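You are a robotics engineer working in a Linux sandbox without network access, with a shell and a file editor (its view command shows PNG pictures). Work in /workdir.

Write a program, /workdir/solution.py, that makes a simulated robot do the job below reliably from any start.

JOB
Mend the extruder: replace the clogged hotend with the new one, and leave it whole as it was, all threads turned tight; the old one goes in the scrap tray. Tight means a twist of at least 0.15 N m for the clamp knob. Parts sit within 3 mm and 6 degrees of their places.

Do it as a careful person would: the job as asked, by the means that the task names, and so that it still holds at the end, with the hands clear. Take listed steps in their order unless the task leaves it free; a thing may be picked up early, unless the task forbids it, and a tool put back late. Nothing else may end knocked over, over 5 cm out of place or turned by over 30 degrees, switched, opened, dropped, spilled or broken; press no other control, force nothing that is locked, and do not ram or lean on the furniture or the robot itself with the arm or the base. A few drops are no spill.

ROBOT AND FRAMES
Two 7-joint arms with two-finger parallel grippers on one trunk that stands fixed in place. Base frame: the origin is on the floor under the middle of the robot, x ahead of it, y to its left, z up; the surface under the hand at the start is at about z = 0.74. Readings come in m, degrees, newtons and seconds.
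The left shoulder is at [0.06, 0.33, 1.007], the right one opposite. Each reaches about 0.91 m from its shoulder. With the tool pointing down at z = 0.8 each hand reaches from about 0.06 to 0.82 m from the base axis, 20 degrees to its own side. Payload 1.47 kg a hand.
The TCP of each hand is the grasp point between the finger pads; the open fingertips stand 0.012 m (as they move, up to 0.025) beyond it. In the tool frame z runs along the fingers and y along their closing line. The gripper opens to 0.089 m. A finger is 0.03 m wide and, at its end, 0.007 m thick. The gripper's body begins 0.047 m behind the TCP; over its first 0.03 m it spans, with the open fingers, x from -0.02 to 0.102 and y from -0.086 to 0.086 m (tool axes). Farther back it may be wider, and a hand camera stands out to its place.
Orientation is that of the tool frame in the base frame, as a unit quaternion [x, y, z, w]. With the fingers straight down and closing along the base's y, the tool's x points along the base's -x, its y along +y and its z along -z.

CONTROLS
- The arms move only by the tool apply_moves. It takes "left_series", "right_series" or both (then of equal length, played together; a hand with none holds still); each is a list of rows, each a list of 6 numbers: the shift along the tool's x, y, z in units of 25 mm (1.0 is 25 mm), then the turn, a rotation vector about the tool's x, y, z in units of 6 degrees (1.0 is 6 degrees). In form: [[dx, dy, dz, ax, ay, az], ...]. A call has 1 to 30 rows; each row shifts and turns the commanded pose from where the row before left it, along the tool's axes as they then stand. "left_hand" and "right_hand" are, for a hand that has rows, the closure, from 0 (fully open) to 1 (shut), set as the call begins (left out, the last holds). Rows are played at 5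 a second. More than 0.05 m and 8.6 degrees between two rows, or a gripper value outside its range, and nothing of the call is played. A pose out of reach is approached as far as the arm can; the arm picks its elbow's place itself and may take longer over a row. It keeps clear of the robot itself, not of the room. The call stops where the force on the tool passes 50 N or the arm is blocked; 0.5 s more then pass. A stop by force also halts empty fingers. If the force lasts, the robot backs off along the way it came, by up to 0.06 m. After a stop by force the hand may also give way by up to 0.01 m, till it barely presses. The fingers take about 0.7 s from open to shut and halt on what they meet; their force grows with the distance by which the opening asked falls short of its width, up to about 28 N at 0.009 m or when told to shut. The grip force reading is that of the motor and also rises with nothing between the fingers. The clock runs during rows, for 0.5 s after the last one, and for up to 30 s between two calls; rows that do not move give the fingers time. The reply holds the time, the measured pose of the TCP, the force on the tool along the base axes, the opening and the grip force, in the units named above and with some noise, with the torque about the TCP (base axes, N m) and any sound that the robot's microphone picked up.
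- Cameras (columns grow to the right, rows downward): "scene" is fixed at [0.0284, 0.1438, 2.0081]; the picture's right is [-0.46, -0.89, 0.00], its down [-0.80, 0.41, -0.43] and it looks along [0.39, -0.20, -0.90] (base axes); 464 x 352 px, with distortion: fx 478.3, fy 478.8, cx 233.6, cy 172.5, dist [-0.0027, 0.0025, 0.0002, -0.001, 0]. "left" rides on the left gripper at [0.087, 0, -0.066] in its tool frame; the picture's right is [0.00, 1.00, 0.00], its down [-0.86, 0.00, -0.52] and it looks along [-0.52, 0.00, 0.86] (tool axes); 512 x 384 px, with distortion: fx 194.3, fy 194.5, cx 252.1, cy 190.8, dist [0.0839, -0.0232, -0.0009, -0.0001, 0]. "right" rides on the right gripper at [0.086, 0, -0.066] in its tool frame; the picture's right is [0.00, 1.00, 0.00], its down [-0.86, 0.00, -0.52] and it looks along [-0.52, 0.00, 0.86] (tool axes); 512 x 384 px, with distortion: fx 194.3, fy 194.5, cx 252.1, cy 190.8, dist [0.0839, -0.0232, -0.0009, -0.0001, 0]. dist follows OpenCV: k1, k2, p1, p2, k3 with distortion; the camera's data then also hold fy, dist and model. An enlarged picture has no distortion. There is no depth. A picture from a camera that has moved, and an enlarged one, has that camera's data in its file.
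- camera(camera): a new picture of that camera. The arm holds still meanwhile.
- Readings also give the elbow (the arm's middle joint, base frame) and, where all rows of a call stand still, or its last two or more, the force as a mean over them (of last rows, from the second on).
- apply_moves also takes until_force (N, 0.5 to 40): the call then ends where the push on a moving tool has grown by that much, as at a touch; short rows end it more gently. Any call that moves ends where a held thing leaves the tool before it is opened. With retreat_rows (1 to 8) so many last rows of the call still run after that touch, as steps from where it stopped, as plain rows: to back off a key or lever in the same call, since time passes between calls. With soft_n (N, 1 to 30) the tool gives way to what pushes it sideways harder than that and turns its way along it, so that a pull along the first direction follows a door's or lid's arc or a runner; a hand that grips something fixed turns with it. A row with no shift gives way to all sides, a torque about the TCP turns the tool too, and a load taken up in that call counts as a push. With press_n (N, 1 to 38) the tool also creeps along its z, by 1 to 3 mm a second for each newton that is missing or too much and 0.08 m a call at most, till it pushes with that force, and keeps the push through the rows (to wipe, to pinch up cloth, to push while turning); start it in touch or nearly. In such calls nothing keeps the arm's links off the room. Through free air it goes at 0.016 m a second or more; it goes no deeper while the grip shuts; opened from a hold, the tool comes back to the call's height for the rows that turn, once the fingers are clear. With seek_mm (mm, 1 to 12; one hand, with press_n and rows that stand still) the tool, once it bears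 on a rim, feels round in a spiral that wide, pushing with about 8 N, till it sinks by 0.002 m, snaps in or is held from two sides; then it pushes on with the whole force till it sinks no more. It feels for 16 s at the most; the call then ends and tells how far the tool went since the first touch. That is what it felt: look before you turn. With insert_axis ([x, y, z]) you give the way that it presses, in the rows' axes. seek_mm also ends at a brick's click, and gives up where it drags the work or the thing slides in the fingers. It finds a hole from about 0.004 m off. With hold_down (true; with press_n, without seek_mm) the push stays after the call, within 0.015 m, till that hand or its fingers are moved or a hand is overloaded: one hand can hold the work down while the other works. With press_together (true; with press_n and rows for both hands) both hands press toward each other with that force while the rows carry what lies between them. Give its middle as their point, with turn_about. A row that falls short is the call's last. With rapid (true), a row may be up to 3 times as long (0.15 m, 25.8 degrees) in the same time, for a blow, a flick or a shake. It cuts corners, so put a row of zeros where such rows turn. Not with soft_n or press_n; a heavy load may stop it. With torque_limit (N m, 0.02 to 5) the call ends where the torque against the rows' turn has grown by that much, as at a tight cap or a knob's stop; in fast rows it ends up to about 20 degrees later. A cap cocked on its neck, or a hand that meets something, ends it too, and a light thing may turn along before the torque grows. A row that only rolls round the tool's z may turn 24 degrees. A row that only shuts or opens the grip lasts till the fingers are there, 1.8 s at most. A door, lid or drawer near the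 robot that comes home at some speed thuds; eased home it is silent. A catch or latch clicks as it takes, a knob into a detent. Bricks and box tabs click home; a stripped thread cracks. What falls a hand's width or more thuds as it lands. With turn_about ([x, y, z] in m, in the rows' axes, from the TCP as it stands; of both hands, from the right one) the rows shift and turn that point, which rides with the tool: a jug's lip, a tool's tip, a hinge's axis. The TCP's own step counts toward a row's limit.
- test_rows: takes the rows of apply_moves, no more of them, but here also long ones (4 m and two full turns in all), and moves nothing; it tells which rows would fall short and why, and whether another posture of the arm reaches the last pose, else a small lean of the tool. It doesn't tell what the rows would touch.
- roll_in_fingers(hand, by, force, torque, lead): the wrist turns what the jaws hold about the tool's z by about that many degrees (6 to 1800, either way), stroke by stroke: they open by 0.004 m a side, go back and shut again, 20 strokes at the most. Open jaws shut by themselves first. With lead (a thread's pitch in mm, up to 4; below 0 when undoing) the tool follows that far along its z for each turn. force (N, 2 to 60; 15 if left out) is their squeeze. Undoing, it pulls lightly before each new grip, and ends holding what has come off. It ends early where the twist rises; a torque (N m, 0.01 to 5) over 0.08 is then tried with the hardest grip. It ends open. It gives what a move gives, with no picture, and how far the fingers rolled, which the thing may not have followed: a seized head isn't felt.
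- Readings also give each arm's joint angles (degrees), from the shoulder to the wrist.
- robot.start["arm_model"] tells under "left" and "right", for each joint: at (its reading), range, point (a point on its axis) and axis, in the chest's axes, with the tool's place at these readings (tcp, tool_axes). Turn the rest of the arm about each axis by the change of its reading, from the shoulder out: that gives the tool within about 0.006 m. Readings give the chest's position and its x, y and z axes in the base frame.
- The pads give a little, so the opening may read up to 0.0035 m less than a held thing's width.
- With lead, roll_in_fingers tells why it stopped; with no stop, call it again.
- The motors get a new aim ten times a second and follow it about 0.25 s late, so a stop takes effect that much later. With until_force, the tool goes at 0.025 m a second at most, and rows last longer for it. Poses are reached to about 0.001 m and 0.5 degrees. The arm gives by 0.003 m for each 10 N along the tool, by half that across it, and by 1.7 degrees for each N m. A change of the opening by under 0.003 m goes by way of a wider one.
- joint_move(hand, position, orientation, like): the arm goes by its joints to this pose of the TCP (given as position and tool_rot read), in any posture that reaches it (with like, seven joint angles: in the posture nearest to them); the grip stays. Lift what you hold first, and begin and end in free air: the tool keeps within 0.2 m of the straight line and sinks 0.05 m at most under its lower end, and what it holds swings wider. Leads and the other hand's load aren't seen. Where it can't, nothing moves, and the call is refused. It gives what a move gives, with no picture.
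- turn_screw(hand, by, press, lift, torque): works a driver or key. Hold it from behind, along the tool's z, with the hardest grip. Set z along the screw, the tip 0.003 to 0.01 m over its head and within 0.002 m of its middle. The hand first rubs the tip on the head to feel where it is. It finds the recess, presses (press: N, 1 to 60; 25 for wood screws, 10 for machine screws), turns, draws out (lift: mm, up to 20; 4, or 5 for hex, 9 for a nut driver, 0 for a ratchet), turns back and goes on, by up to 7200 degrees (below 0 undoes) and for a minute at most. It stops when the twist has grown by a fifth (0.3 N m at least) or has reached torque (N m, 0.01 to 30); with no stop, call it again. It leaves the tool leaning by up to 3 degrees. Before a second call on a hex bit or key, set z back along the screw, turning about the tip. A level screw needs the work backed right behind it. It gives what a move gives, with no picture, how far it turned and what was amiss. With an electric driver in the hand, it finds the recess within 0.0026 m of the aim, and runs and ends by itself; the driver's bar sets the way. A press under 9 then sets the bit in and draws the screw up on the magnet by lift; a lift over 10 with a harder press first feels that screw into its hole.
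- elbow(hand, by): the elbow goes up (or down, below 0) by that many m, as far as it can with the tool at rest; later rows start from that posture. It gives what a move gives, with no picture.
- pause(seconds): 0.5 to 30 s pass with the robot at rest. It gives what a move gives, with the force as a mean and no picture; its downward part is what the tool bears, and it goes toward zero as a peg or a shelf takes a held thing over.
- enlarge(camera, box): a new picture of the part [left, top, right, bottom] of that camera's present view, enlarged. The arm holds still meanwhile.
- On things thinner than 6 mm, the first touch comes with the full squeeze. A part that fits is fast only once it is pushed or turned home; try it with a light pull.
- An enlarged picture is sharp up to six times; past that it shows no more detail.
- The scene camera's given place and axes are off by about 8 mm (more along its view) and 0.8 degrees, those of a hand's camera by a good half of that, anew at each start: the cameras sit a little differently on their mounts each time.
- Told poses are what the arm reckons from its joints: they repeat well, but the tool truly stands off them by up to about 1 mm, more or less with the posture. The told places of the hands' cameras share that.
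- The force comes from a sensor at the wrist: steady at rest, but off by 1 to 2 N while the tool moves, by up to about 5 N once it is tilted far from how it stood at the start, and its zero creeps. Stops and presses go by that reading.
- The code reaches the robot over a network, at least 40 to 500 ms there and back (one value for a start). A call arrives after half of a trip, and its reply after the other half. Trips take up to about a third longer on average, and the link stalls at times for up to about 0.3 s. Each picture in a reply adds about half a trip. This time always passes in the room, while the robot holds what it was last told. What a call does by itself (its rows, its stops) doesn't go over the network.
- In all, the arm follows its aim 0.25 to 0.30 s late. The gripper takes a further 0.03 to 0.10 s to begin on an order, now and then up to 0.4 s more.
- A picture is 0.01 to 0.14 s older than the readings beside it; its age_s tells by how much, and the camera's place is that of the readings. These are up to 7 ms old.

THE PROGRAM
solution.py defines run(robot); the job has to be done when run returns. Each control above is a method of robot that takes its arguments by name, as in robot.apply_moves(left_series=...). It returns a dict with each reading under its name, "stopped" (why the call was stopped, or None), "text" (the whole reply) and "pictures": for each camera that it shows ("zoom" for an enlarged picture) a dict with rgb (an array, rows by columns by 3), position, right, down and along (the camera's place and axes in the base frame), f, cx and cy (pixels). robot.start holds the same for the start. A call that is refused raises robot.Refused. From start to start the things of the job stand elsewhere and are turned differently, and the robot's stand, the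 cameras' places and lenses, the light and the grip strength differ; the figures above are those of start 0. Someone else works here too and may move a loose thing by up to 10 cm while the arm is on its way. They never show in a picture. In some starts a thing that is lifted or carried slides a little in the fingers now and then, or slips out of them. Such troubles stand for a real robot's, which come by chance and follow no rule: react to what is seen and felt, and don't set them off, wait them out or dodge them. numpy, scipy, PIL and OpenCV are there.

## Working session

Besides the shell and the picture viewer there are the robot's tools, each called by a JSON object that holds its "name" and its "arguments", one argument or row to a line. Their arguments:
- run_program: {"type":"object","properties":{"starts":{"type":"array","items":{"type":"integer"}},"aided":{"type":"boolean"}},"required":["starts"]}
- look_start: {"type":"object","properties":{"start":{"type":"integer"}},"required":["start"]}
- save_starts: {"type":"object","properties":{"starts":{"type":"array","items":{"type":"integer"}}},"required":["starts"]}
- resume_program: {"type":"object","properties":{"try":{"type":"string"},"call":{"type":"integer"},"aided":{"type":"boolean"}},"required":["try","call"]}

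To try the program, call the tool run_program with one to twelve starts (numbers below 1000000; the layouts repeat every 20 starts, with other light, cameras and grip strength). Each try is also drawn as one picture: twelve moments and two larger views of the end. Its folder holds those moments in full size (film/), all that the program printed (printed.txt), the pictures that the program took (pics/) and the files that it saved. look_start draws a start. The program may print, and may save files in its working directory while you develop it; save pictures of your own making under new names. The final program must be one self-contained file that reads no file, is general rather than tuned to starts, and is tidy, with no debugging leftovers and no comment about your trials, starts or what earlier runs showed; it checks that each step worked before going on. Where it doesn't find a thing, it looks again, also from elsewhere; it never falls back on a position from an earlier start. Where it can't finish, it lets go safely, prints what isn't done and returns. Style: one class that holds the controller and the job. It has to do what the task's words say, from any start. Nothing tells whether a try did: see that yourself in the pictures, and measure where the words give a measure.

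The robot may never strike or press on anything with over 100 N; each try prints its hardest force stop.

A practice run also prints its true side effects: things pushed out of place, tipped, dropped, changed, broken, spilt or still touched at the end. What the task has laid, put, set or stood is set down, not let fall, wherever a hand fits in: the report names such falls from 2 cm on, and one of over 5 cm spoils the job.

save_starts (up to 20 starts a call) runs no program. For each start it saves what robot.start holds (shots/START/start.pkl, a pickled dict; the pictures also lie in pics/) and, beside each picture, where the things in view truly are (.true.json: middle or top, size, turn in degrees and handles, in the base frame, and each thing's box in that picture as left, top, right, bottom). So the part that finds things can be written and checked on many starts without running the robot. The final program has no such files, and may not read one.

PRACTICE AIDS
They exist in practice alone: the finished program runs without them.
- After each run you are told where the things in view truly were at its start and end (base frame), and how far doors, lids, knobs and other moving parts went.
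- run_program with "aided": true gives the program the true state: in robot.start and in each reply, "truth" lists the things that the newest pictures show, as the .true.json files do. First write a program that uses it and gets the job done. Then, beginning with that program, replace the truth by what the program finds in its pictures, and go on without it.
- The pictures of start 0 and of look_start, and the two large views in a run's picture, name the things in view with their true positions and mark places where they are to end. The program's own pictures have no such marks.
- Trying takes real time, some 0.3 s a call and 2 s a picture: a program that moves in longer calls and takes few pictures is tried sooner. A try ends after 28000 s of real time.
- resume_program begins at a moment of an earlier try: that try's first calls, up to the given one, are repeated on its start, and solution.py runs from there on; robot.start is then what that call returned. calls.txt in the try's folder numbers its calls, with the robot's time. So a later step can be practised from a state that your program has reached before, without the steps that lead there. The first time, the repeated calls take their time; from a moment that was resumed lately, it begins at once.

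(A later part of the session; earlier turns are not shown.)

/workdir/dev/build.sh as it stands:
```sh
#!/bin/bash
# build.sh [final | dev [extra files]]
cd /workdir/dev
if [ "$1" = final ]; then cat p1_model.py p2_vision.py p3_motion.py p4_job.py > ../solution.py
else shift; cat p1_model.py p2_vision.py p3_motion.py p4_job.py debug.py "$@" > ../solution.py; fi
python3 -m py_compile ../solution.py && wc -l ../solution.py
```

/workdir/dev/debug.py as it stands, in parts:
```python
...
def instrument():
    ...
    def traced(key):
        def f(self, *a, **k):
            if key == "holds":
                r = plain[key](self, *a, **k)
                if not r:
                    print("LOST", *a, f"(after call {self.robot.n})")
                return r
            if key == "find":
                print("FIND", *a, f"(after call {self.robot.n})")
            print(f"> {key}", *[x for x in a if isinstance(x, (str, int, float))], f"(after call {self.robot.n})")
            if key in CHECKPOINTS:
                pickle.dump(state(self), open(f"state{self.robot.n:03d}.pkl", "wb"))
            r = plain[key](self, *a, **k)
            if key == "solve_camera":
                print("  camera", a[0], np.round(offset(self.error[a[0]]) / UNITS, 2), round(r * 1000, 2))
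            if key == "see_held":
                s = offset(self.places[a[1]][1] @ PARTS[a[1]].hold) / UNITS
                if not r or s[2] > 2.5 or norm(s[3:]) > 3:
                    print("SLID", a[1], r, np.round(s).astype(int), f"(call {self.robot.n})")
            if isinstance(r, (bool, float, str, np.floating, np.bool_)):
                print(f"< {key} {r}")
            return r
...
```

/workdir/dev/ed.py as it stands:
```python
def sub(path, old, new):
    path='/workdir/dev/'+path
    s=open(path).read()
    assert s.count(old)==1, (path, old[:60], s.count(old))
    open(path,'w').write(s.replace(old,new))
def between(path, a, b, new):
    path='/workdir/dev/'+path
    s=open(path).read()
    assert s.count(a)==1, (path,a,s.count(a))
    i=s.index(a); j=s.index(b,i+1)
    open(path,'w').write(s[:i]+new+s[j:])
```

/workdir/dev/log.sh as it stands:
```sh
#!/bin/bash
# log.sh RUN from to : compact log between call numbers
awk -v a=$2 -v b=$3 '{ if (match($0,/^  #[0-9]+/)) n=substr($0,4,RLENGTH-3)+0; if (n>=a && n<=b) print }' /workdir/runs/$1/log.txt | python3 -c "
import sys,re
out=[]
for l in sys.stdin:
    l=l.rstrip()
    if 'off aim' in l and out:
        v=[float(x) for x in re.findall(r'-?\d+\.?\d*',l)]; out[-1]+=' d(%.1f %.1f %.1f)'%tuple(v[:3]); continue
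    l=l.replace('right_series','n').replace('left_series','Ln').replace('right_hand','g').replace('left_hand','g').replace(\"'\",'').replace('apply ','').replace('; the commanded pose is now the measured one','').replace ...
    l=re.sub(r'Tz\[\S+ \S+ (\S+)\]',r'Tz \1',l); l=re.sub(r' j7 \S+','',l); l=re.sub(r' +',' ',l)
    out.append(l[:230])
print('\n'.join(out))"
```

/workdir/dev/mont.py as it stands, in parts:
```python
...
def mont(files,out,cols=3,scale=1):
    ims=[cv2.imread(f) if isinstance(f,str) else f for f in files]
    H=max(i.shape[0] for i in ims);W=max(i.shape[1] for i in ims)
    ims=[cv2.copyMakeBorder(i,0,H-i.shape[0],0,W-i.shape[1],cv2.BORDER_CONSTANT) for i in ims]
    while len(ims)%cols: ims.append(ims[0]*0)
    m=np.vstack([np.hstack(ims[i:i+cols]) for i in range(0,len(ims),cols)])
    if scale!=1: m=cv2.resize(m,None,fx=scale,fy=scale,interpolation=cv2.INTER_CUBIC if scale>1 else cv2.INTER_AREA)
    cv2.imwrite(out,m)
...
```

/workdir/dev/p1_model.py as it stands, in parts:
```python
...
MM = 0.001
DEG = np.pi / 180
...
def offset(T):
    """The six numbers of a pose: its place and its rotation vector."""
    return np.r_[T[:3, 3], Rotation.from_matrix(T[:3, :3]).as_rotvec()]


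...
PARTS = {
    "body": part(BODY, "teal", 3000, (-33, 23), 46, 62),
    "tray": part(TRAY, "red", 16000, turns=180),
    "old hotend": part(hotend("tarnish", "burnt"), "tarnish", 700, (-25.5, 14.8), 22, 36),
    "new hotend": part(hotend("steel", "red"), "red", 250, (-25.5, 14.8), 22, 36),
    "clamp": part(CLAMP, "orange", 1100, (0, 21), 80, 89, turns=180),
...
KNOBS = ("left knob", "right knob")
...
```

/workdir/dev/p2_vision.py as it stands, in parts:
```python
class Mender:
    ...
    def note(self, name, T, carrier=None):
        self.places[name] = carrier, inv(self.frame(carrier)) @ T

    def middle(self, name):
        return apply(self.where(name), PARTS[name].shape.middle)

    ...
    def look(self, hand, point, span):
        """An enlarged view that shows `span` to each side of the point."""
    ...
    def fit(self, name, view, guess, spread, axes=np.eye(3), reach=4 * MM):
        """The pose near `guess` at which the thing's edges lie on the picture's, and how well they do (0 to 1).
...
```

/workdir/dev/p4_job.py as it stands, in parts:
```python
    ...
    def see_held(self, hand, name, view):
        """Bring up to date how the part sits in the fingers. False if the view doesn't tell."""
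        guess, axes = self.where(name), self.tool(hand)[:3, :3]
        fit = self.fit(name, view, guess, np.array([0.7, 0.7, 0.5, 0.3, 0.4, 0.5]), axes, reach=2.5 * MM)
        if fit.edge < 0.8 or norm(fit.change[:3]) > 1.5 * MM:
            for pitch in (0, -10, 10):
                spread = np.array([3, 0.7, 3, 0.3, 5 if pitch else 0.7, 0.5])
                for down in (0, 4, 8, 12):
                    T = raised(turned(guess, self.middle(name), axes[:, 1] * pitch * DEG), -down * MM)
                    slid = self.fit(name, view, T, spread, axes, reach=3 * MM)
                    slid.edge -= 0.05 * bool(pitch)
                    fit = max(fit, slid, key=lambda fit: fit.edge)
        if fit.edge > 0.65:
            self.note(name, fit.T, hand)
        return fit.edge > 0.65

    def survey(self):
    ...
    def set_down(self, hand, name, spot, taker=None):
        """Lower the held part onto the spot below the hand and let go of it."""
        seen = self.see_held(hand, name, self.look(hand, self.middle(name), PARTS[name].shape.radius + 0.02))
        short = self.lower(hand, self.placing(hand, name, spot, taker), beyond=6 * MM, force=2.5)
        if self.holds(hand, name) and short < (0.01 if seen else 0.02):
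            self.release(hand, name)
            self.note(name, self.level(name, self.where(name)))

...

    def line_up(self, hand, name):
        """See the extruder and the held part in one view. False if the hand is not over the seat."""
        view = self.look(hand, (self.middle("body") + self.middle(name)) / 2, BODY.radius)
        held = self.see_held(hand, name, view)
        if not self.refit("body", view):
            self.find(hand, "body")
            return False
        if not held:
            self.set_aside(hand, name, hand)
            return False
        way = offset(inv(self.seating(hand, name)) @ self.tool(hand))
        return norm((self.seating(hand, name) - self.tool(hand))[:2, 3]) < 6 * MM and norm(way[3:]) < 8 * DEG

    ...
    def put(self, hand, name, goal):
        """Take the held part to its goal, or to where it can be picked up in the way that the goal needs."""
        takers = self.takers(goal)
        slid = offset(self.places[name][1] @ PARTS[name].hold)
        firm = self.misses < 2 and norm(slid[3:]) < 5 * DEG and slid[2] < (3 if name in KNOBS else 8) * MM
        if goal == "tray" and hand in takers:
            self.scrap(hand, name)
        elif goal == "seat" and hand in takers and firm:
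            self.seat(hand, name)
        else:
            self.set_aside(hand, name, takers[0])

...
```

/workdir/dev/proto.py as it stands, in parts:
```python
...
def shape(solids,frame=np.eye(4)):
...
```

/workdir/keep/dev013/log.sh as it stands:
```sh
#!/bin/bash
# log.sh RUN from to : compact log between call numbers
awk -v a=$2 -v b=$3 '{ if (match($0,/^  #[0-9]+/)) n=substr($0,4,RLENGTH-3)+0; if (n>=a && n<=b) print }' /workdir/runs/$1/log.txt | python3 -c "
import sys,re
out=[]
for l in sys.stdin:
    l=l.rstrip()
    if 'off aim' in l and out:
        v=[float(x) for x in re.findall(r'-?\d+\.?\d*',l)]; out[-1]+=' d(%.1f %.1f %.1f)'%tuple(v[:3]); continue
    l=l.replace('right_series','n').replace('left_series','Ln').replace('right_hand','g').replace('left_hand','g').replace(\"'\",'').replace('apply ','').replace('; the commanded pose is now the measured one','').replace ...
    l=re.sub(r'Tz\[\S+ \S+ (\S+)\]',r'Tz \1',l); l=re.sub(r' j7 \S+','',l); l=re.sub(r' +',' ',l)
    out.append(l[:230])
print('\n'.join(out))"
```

```bash
cd /workdir/dev; ./log.sh 015_start38 148 170 | cut -c1-150; python3 - <<'EOF'
from off import *
ims=[cv2.imread(f'/workdir/runs/015_start38/o{n}.jpg') for n in (151,153)]+[cv2.imread(f'/workdir/runs/015_start38/o159.jpg')]
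mont(ims,'tmp.png',3,0.85)
EOF
```

```text
 #148 t344 {g: 0.617 n: 1} p[569.5 -359.0 779.1] ely -0.16 F[-0.2 -0.3 0.6] Tz 0.0 gap46.0/28.0 mean[-0.19 -0.28 0.7] d(0.0 -0.5 0.5)
 #149 t346 {uf: 12 n: 6} p[569.8 -358.1 807.6] ely -0.17 F[-0.7 0.3 0.6] Tz 0.01 gap46.0/28.0 d(0.3 0.4 0.5)
> put right shroud seat (after call 149)
> seat right shroud (after call 149)
 #150 t350 {n: 15} p[666.5 -207.6 836.1] ely -0.15 F[-0.3 0.3 0.5] Tz 0.0 gap46.0/28.0 d(0.1 -0.4 -0.9)
> line_up right shroud (after call 150)
> see_held right shroud (after call 151)
 fit(0.1s) shroud #151: edge 0.60 cover 0.86 [686.1 -187.3 788.9 | 47.0 -0.0 0.0]
 fit(0.1s) shroud #151: edge 0.59 cover 0.86 [686.0 -187.5 788.7 | 47.0 -0.1 0.0]
 fit(0.1s) shroud #151: edge 0.55 cover 0.85 [686.3 -186.1 790.5 | 47.2 -6.5 0.2]
 fit(0.1s) shroud #151: edge 0.58 cover 0.86 [685.9 -187.5 788.7 | 47.0 -0.1 0.0]
 fit(0.1s) shroud #151: edge 0.54 cover 0.85 [686.2 -186.2 790.4 | 47.2 -6.5 0.2]
< see_held True
 fit(0.1s) body #151: edge 0.74 cover 0.77 [685.5 -186.3 740.4 | 46.8 0.0 0.0]
< line_up True
> lower right (after call 151)
 #152 t353 {uf: 3 n: 5} p[665.9 -206.2 814.5] ely -0.15 F[-0.4 0.2 0.3] Tz 0.01 gap46.0/28.0 d(-0.0 0.3 -0.4)
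< lower -0.00042428557160378855
> line_up right shroud (after call 152)
> see_held right shroud (after call 153)
 fit(0.1s) shroud #153: edge 0.71 cover 0.84 [685.3 -186.2 767.2 | 47.0 -0.2 0.1]
 fit(0.1s) shroud #153: edge 0.71 cover 0.84 [685.2 -186.3 767.1 | 47.0 -0.2 0.1]
 fit(0.1s) shroud #153: edge 0.65 cover 0.87 [684.5 -186.9 767.6 | 46.9 -3.5 0.2]
 fit(0.1s) shroud #153: edge 0.71 cover 0.84 [685.2 -186.3 767.1 | 47.0 -0.2 0.1]
 fit(0.1s) shroud #153: edge 0.65 cover 0.87 [684.4 -187.0 767.6 | 46.9 -3.5 0.2]
< see_held True
 fit(0.1s) body #153: edge 0.85 cover 0.65 [685.8 -186.4 740.4 | 47.3 -0.1 -0.0]
< line_up True
> lower right (after call 153)
 #154 t357 {uf: 3 n: 9} p[666.4 -206.8 787.3] ely -0.15 F[-0.7 0.1 1.4] Tz 0.02 gap46.0/28.0 STOP row 9 : the force on the tool changed by as much as 
< lower 0.00020787784599363146
 #155 t358 {g: 0.302 n: 1} p[666.4 -206.8 787.3] ely -0.15 F[-0.3 0.1 0.4] Tz 0.0 gap61.9/0.0 mean[-0.48 0.14 0.83] d(0.0 0.0 0.8)
> come_to shroud seat (after call 155)
 #156 t360 {g: 0.302 n: 6} p[666.2 -207.3 838.8] ely -0.16 F[-0.5 0.3 0.5] Tz -0.01 gap61.9/0.0 d(-0.2 0.1 0.8)
> see right shroud (after call 156)
 fit(0.1s) body #157: edge 0.70 cover 0.71 [685.4 -186.7 739.9 | 47.2 0.1 -0.0]
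 fit(0.1s) shroud #157: edge 0.91 cover 0.89 [685.5 -185.9 739.5 | 47.5 -0.4 0.2]
< see True
> is_at shroud seat (after call 157)
< is_at True
> bring left knob seat (after call 157)
> come_to left knob seat (after call 157)
 #158 t363 {g: 0.606 n: 6} p[609.3 -94.6 837.6] ely -0.12 F[-0.1 0.1 0.4] Tz 0.01 gap35.2/0.0 d(-1.0 -0.1 -0.4)
> see right left knob (after call 158)
 fit(0.1s) left knob #159: edge 0.00 cover 0.03 [610.3 -94.5 704.0 | 138.3 0.0 0.0]
 search(0.1s) left knob #159: none
FIND right left knob (after call 159)
> find right left knob (after call 159)
> spot right left knob (after call 159)
 fit(0.0s) left knob #161: edge 0.00 cover 0.00 [664.1 -167.0 739.7 | 47.2 0.0 0.0]
 fit(0.0s) left knob #161: edge 0.00 cover 0.00 [664.1 -167.0 744.9 | 47.2 0.0 0.0]
 search(0.3s) left knob #161: edge 0.99 cover 0.95 [681.5 -71.6 704.0 | 132.3 0.1 0.0]
< spot True
< see False
 #162 t366 {g: 0.606 n: 4} p[681.7 -71.4 837.9] ely -0.14 F[-0.4 0.0 0.3] Tz 0.01 gap35.2/0.0 d(0.2 0.1 -0.1)
> see right left knob (after call 162)
 fit(0.0s) left knob #163: edge 0.96 cover 0.94 [681.3 -71.6 704.0 | 137.0 -0.0 0.0]
< see True
> is_at left knob seat (after call 163)
< is_at False
> pick right left knob (after call 163)
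> lower right (after call 163)
 #164 t370 {uf: 4 n: 13} p[681.2 -71.7 776.7] ely -0.13 F[-0.3 0.1 0.5] Tz 0.0 gap35.2/0.0 d(-0.1 -0.1 -0.1)
< lower -0.00014315243958973323
 #165 t371 {g: 0.876 n: 1} p[681.4 -71.9 777.0] ely -0.13 F[-0.4 -0.1 0.5] Tz 0.0 gap22.8/28.0 mean[-0.39 0.08 0.48] d(0.1 -0.3 0.2)
 #166 t373 {uf: 12 n: 6} p[681.2 -72.4 805.6] ely -0.14 F[0.2 -0.5 -0.2] Tz 0.0 gap22.8/28.0 d(-0.1 -0.8 0.6)
> put right left knob seat (after call 166)
> seat right left knob (after call 166)
 #167 t376 {rapid: True n: 9} p[664.5 -167.2 837.2] ely -0.17 F[-0.3 0.4 0.4] Tz -0.01 gap22.8/28.0 d(0.3 -0.1 0.1)
> line_up right left knob (after call 167)
> see_held right left knob (after call 168)
 fit(0.0s) left knob #168: edge 0.96 cover 0.77 [665.3 -167.0 764.5 | 138.2 -0.1 -0.2]
< see_held True
 fit(0.1s) body #168: edge 0.93 cover 0.64 [685.9 -186.8 739.4 | 47.6 0.1 -0.1]
< line_up True
> lower right (after call 168)
 #169 t378 {uf: 3 n: 4} p[663.8 -167.4 824.9] ely -0.17 F[-0.2 0.1 0.8] Tz 0.01 gap22.8/28.0 d(0.1 -0.2 0.5)
< lower 0.0004774648464276332
> line_up right left knob (after call 169)
> see_held right left knob (after call 170)
 fit(0.0s) left knob #170: edge 0.94 cover 0.79 [664.5 -167.0 752.1 | 138.1 -0.1 -0.2]
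< see_held True
 fit(0.1s) body #170: edge 0.93 cover 0.58 [685.9 -186.8 739.4 | 47.7 0.0 -0.0]
< line_up True
> lower right (after call 170)
```

View /workdir/dev/tmp.png

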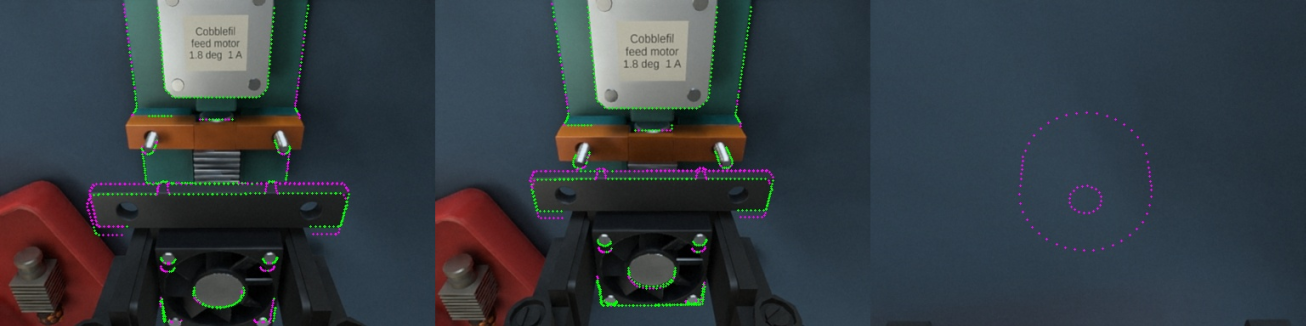

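```bash
cd /workdir/dev; export OMP_NUM_THREADS=1 OPENBLAS_NUM_THREADS=1; cat > /tmp/e.py <<'EOF'
import sys; sys.path.insert(0,'/workdir/dev')
from ed import *
sub('p4_job.py','''        if fit.edge > 0.65:
            self.note(name, fit.T, hand)
        return fit.edge > 0.65
''','''        if fit.edge > 0.55:
            self.note(name, fit.T, hand)
        return fit.edge > 0.55
''')
sub('p4_job.py','''        seen = self.see_held(hand, name, self.look(hand, self.middle(name), PARTS[name].shape.radius + 0.02))
''','''        self.see_held(hand, name, self.look(hand, self.middle(name), PARTS[name].shape.radius + 0.02))
''')
sub('p4_job.py','''short < (0.01 if seen else 0.02):''','''short < 0.02:''')
sub('p4_job.py','''        if not held:
            self.set_aside''','''        if not held or not self.well_held(name):
            self.set_aside''')
sub('p4_job.py','''        slid = offset(self.places[name][1] @ PARTS[name].hold)
        firm = self.misses < 2 and norm(slid[3:]) < 5 * DEG and slid[2] < (3 if name in KNOBS else 8) * MM
''','')
sub('p4_job.py','''hand in takers and firm:''','''hand in takers and self.misses < 2 and self.well_held(name):''')
sub('p4_job.py','''    def line_up(self''','''    def well_held(self, name):
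        """Whether the part sits in the fingers as it has to for fitting."""
        slid = offset(self.places[name][1] @ PARTS[name].hold)
        return norm(slid[3:]) < 5 * DEG and slid[2] < 3.5 * MM

    def line_up(self''')
sub('debug.py','''norm(s[3:]) > 3:''','''norm(s[3:5]) > 3:''')
EOF
python3 /tmp/e.py; ./build.sh dev; cat slides.py; python3 slides.py '010*' '011*' '012*' '013_start[234][0-9]' '015*' 2>&1 | cut -c1-170 | tail -50; grep -H LOST ../runs/*/log.txt
```

```text
1410 ../solution.py
# slides.py RUNGLOB: true place of held parts against the nominal grip (tool frame), where it differs
from off import *
TN={'new hotend':'new hotend','old hotend':'clogged hotend','clamp':'hotend clamp','shroud':'fan shroud','left knob':'clamp knob','right knob':'clamp knob'}
n=0
for p in sorted(sum([glob.glob(f'/workdir/runs/{g}/v*.pkl') for g in sys.argv[1:]],[])):
    d=pickle.load(open(p,'rb')); m=Mender.__new__(Mender); m.__dict__.update(d['state'])
    name=m.load(d['hand'])
    if not name or name=='body' or not d['truth']: continue
    ts=[t for t in d['truth'] if t['name']==TN[name]]
    if not ts: continue
    tool=m.tool(d['hand'])
    t=min(ts,key=lambda t:norm(np.array(t['centre'])-tool[:3,3]))
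    got=apply(inv(tool),np.array(t['centre']))
    nom=apply(inv(PARTS[name].hold),PARTS[name].shape.middle)
    dz=(got[2]-nom[2])*1000; dx=(abs(got[0])-abs(nom[0]))*1000
    n+=1
    if abs(dz)>2.5 or t['tilt']>2 : print(p[14:-4],name,f'dx {dx:.0f} dz {dz:.0f} tilt {t["tilt"]} tooltilt {np.degrees(np.arccos(-tool[2,2])):.0f} gap {m.reply[d["hand"]+"_finger_gap"]}')
print(n)
013_start40/v079r right knob dx 1 dz -5 tilt 0 tooltilt 0 gap 0.0224
013_start40/v132r new hotend dx 1 dz -4 tilt 0 tooltilt 0 gap 0.022
013_start40/v134r new hotend dx 0 dz -4 tilt 0 tooltilt 0 gap 0.022
013_start40/v138r new hotend dx 0 dz -5 tilt 0 tooltilt 0 gap 0.022
013_start40/v140r new hotend dx -0 dz -3 tilt 0 tooltilt 0 gap 0.022
013_start41/v047r left knob dx 0 dz -5 tilt 0 tooltilt 0 gap 0.0228
013_start41/v077r right knob dx 0 dz -5 tilt 0 tooltilt 0 gap 0.0224
013_start41/v126r new hotend dx 1 dz -3 tilt 0 tooltilt 0 gap 0.022
013_start41/v151r shroud dx 0 dz 3 tilt 1 tooltilt 0 gap 0.046
013_start41/v153r shroud dx -1 dz 3 tilt 0 tooltilt 1 gap 0.046
015_start37/v047r left knob dx 2 dz -5 tilt 0 tooltilt 0 gap 0.0219
015_start37/v077r right knob dx 1 dz -4 tilt 0 tooltilt 0 gap 0.0224
015_start38/v049r left knob dx 1 dz -4 tilt 0 tooltilt 0 gap 0.022
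015_start38/v079r right knob dx 0 dz -4 tilt 0 tooltilt 0 gap 0.0224
015_start39/v047r left knob dx 0 dz -5 tilt 0 tooltilt 0 gap 0.0219
015_start39/v077r right knob dx 0 dz -4 tilt 0 tooltilt 0 gap 0.0228
015_start39/v218r right knob dx 0 dz -3 tilt 1 tooltilt 0 gap 0.0219
015_start42/v049r left knob dx 0 dz -4 tilt 0 tooltilt 0 gap 0.0224
015_start42/v079r right knob dx 0 dz -4 tilt 0 tooltilt 0 gap 0.0224
015_start43/v047r left knob dx 0 dz -3 tilt 0 tooltilt 0 gap 0.0228
015_start43/v077r right knob dx 2 dz -3 tilt 0 tooltilt 0 gap 0.0228
015_start44/v047r left knob dx 0 dz -5 tilt 0 tooltilt 0 gap 0.0224
015_start44/v079r right knob dx 0 dz -4 tilt 0 tooltilt 0 gap 0.0221
015_start45/v049r left knob dx 0 dz -5 tilt 0 tooltilt 0 gap 0.0224
015_start45/v079r right knob dx 0 dz -4 tilt 0 tooltilt 0 gap 0.0229
015_start46/v049r left knob dx 1 dz -4 tilt 0 tooltilt 0 gap 0.0224
015_start46/v083r right knob dx 1 dz -4 tilt 0 tooltilt 0 gap 0.0224
015_start47/v049r left knob dx 0 dz -5 tilt 0 tooltilt 0 gap 0.0224
015_start47/v079r right knob dx 1 dz -4 tilt 0 tooltilt 0 gap 0.022
015_start48/v057r left knob dx 1 dz -4 tilt 1 tooltilt 0 gap 0.022
015_start48/v087r right knob dx 0 dz -4 tilt 0 tooltilt 0 gap 0.022
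015_start48/v142l old hotend dx 1 dz 11 tilt 10 tooltilt 0 gap 0.022
015_start48/v143l old hotend dx 1 dz 11 tilt 10 tooltilt 0 gap 0.022
015_start48/v147l old hotend dx 1 dz 12 tilt 11 tooltilt 1 gap 0.022
015_start48/v148l old hotend dx 1 dz 13 tilt 11 tooltilt 1 gap 0.022
015_start48/v152l old hotend dx 1 dz 12 tilt 10 tooltilt 1 gap 0.022
015_start48/v153l old hotend dx 1 dz 12 tilt 10 tooltilt 1 gap 0.022
015_start48/v157l old hotend dx 0 dz 12 tilt 8 tooltilt 3 gap 0.022
015_start48/v158l old hotend dx 0 dz 12 tilt 8 tooltilt 3 gap 0.022
015_start48/v162l old hotend dx 1 dz 12 tilt 8 tooltilt 3 gap 0.022
015_start48/v163l old hotend dx 1 dz 12 tilt 8 tooltilt 3 gap 0.022
015_start48/v167l old hotend dx 1 dz 12 tilt 8 tooltilt 3 gap 0.022
015_start48/v168l old hotend dx 1 dz 12 tilt 8 tooltilt 3 gap 0.022
015_start48/v172l old hotend dx 1 dz 12 tilt 8 tooltilt 4 gap 0.022
015_start48/v173l old hotend dx 1 dz 12 tilt 8 tooltilt 4 gap 0.022
015_start49/v057r left knob dx 0 dz -4 tilt 0 tooltilt 0 gap 0.0228
015_start49/v087r right knob dx 1 dz -4 tilt 0 tooltilt 0 gap 0.0225
015_start50/v047r left knob dx 1 dz -5 tilt 0 tooltilt 0 gap 0.0227
015_start50/v077r right knob dx 1 dz -5 tilt 0 tooltilt 0 gap 0.0221
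624
```

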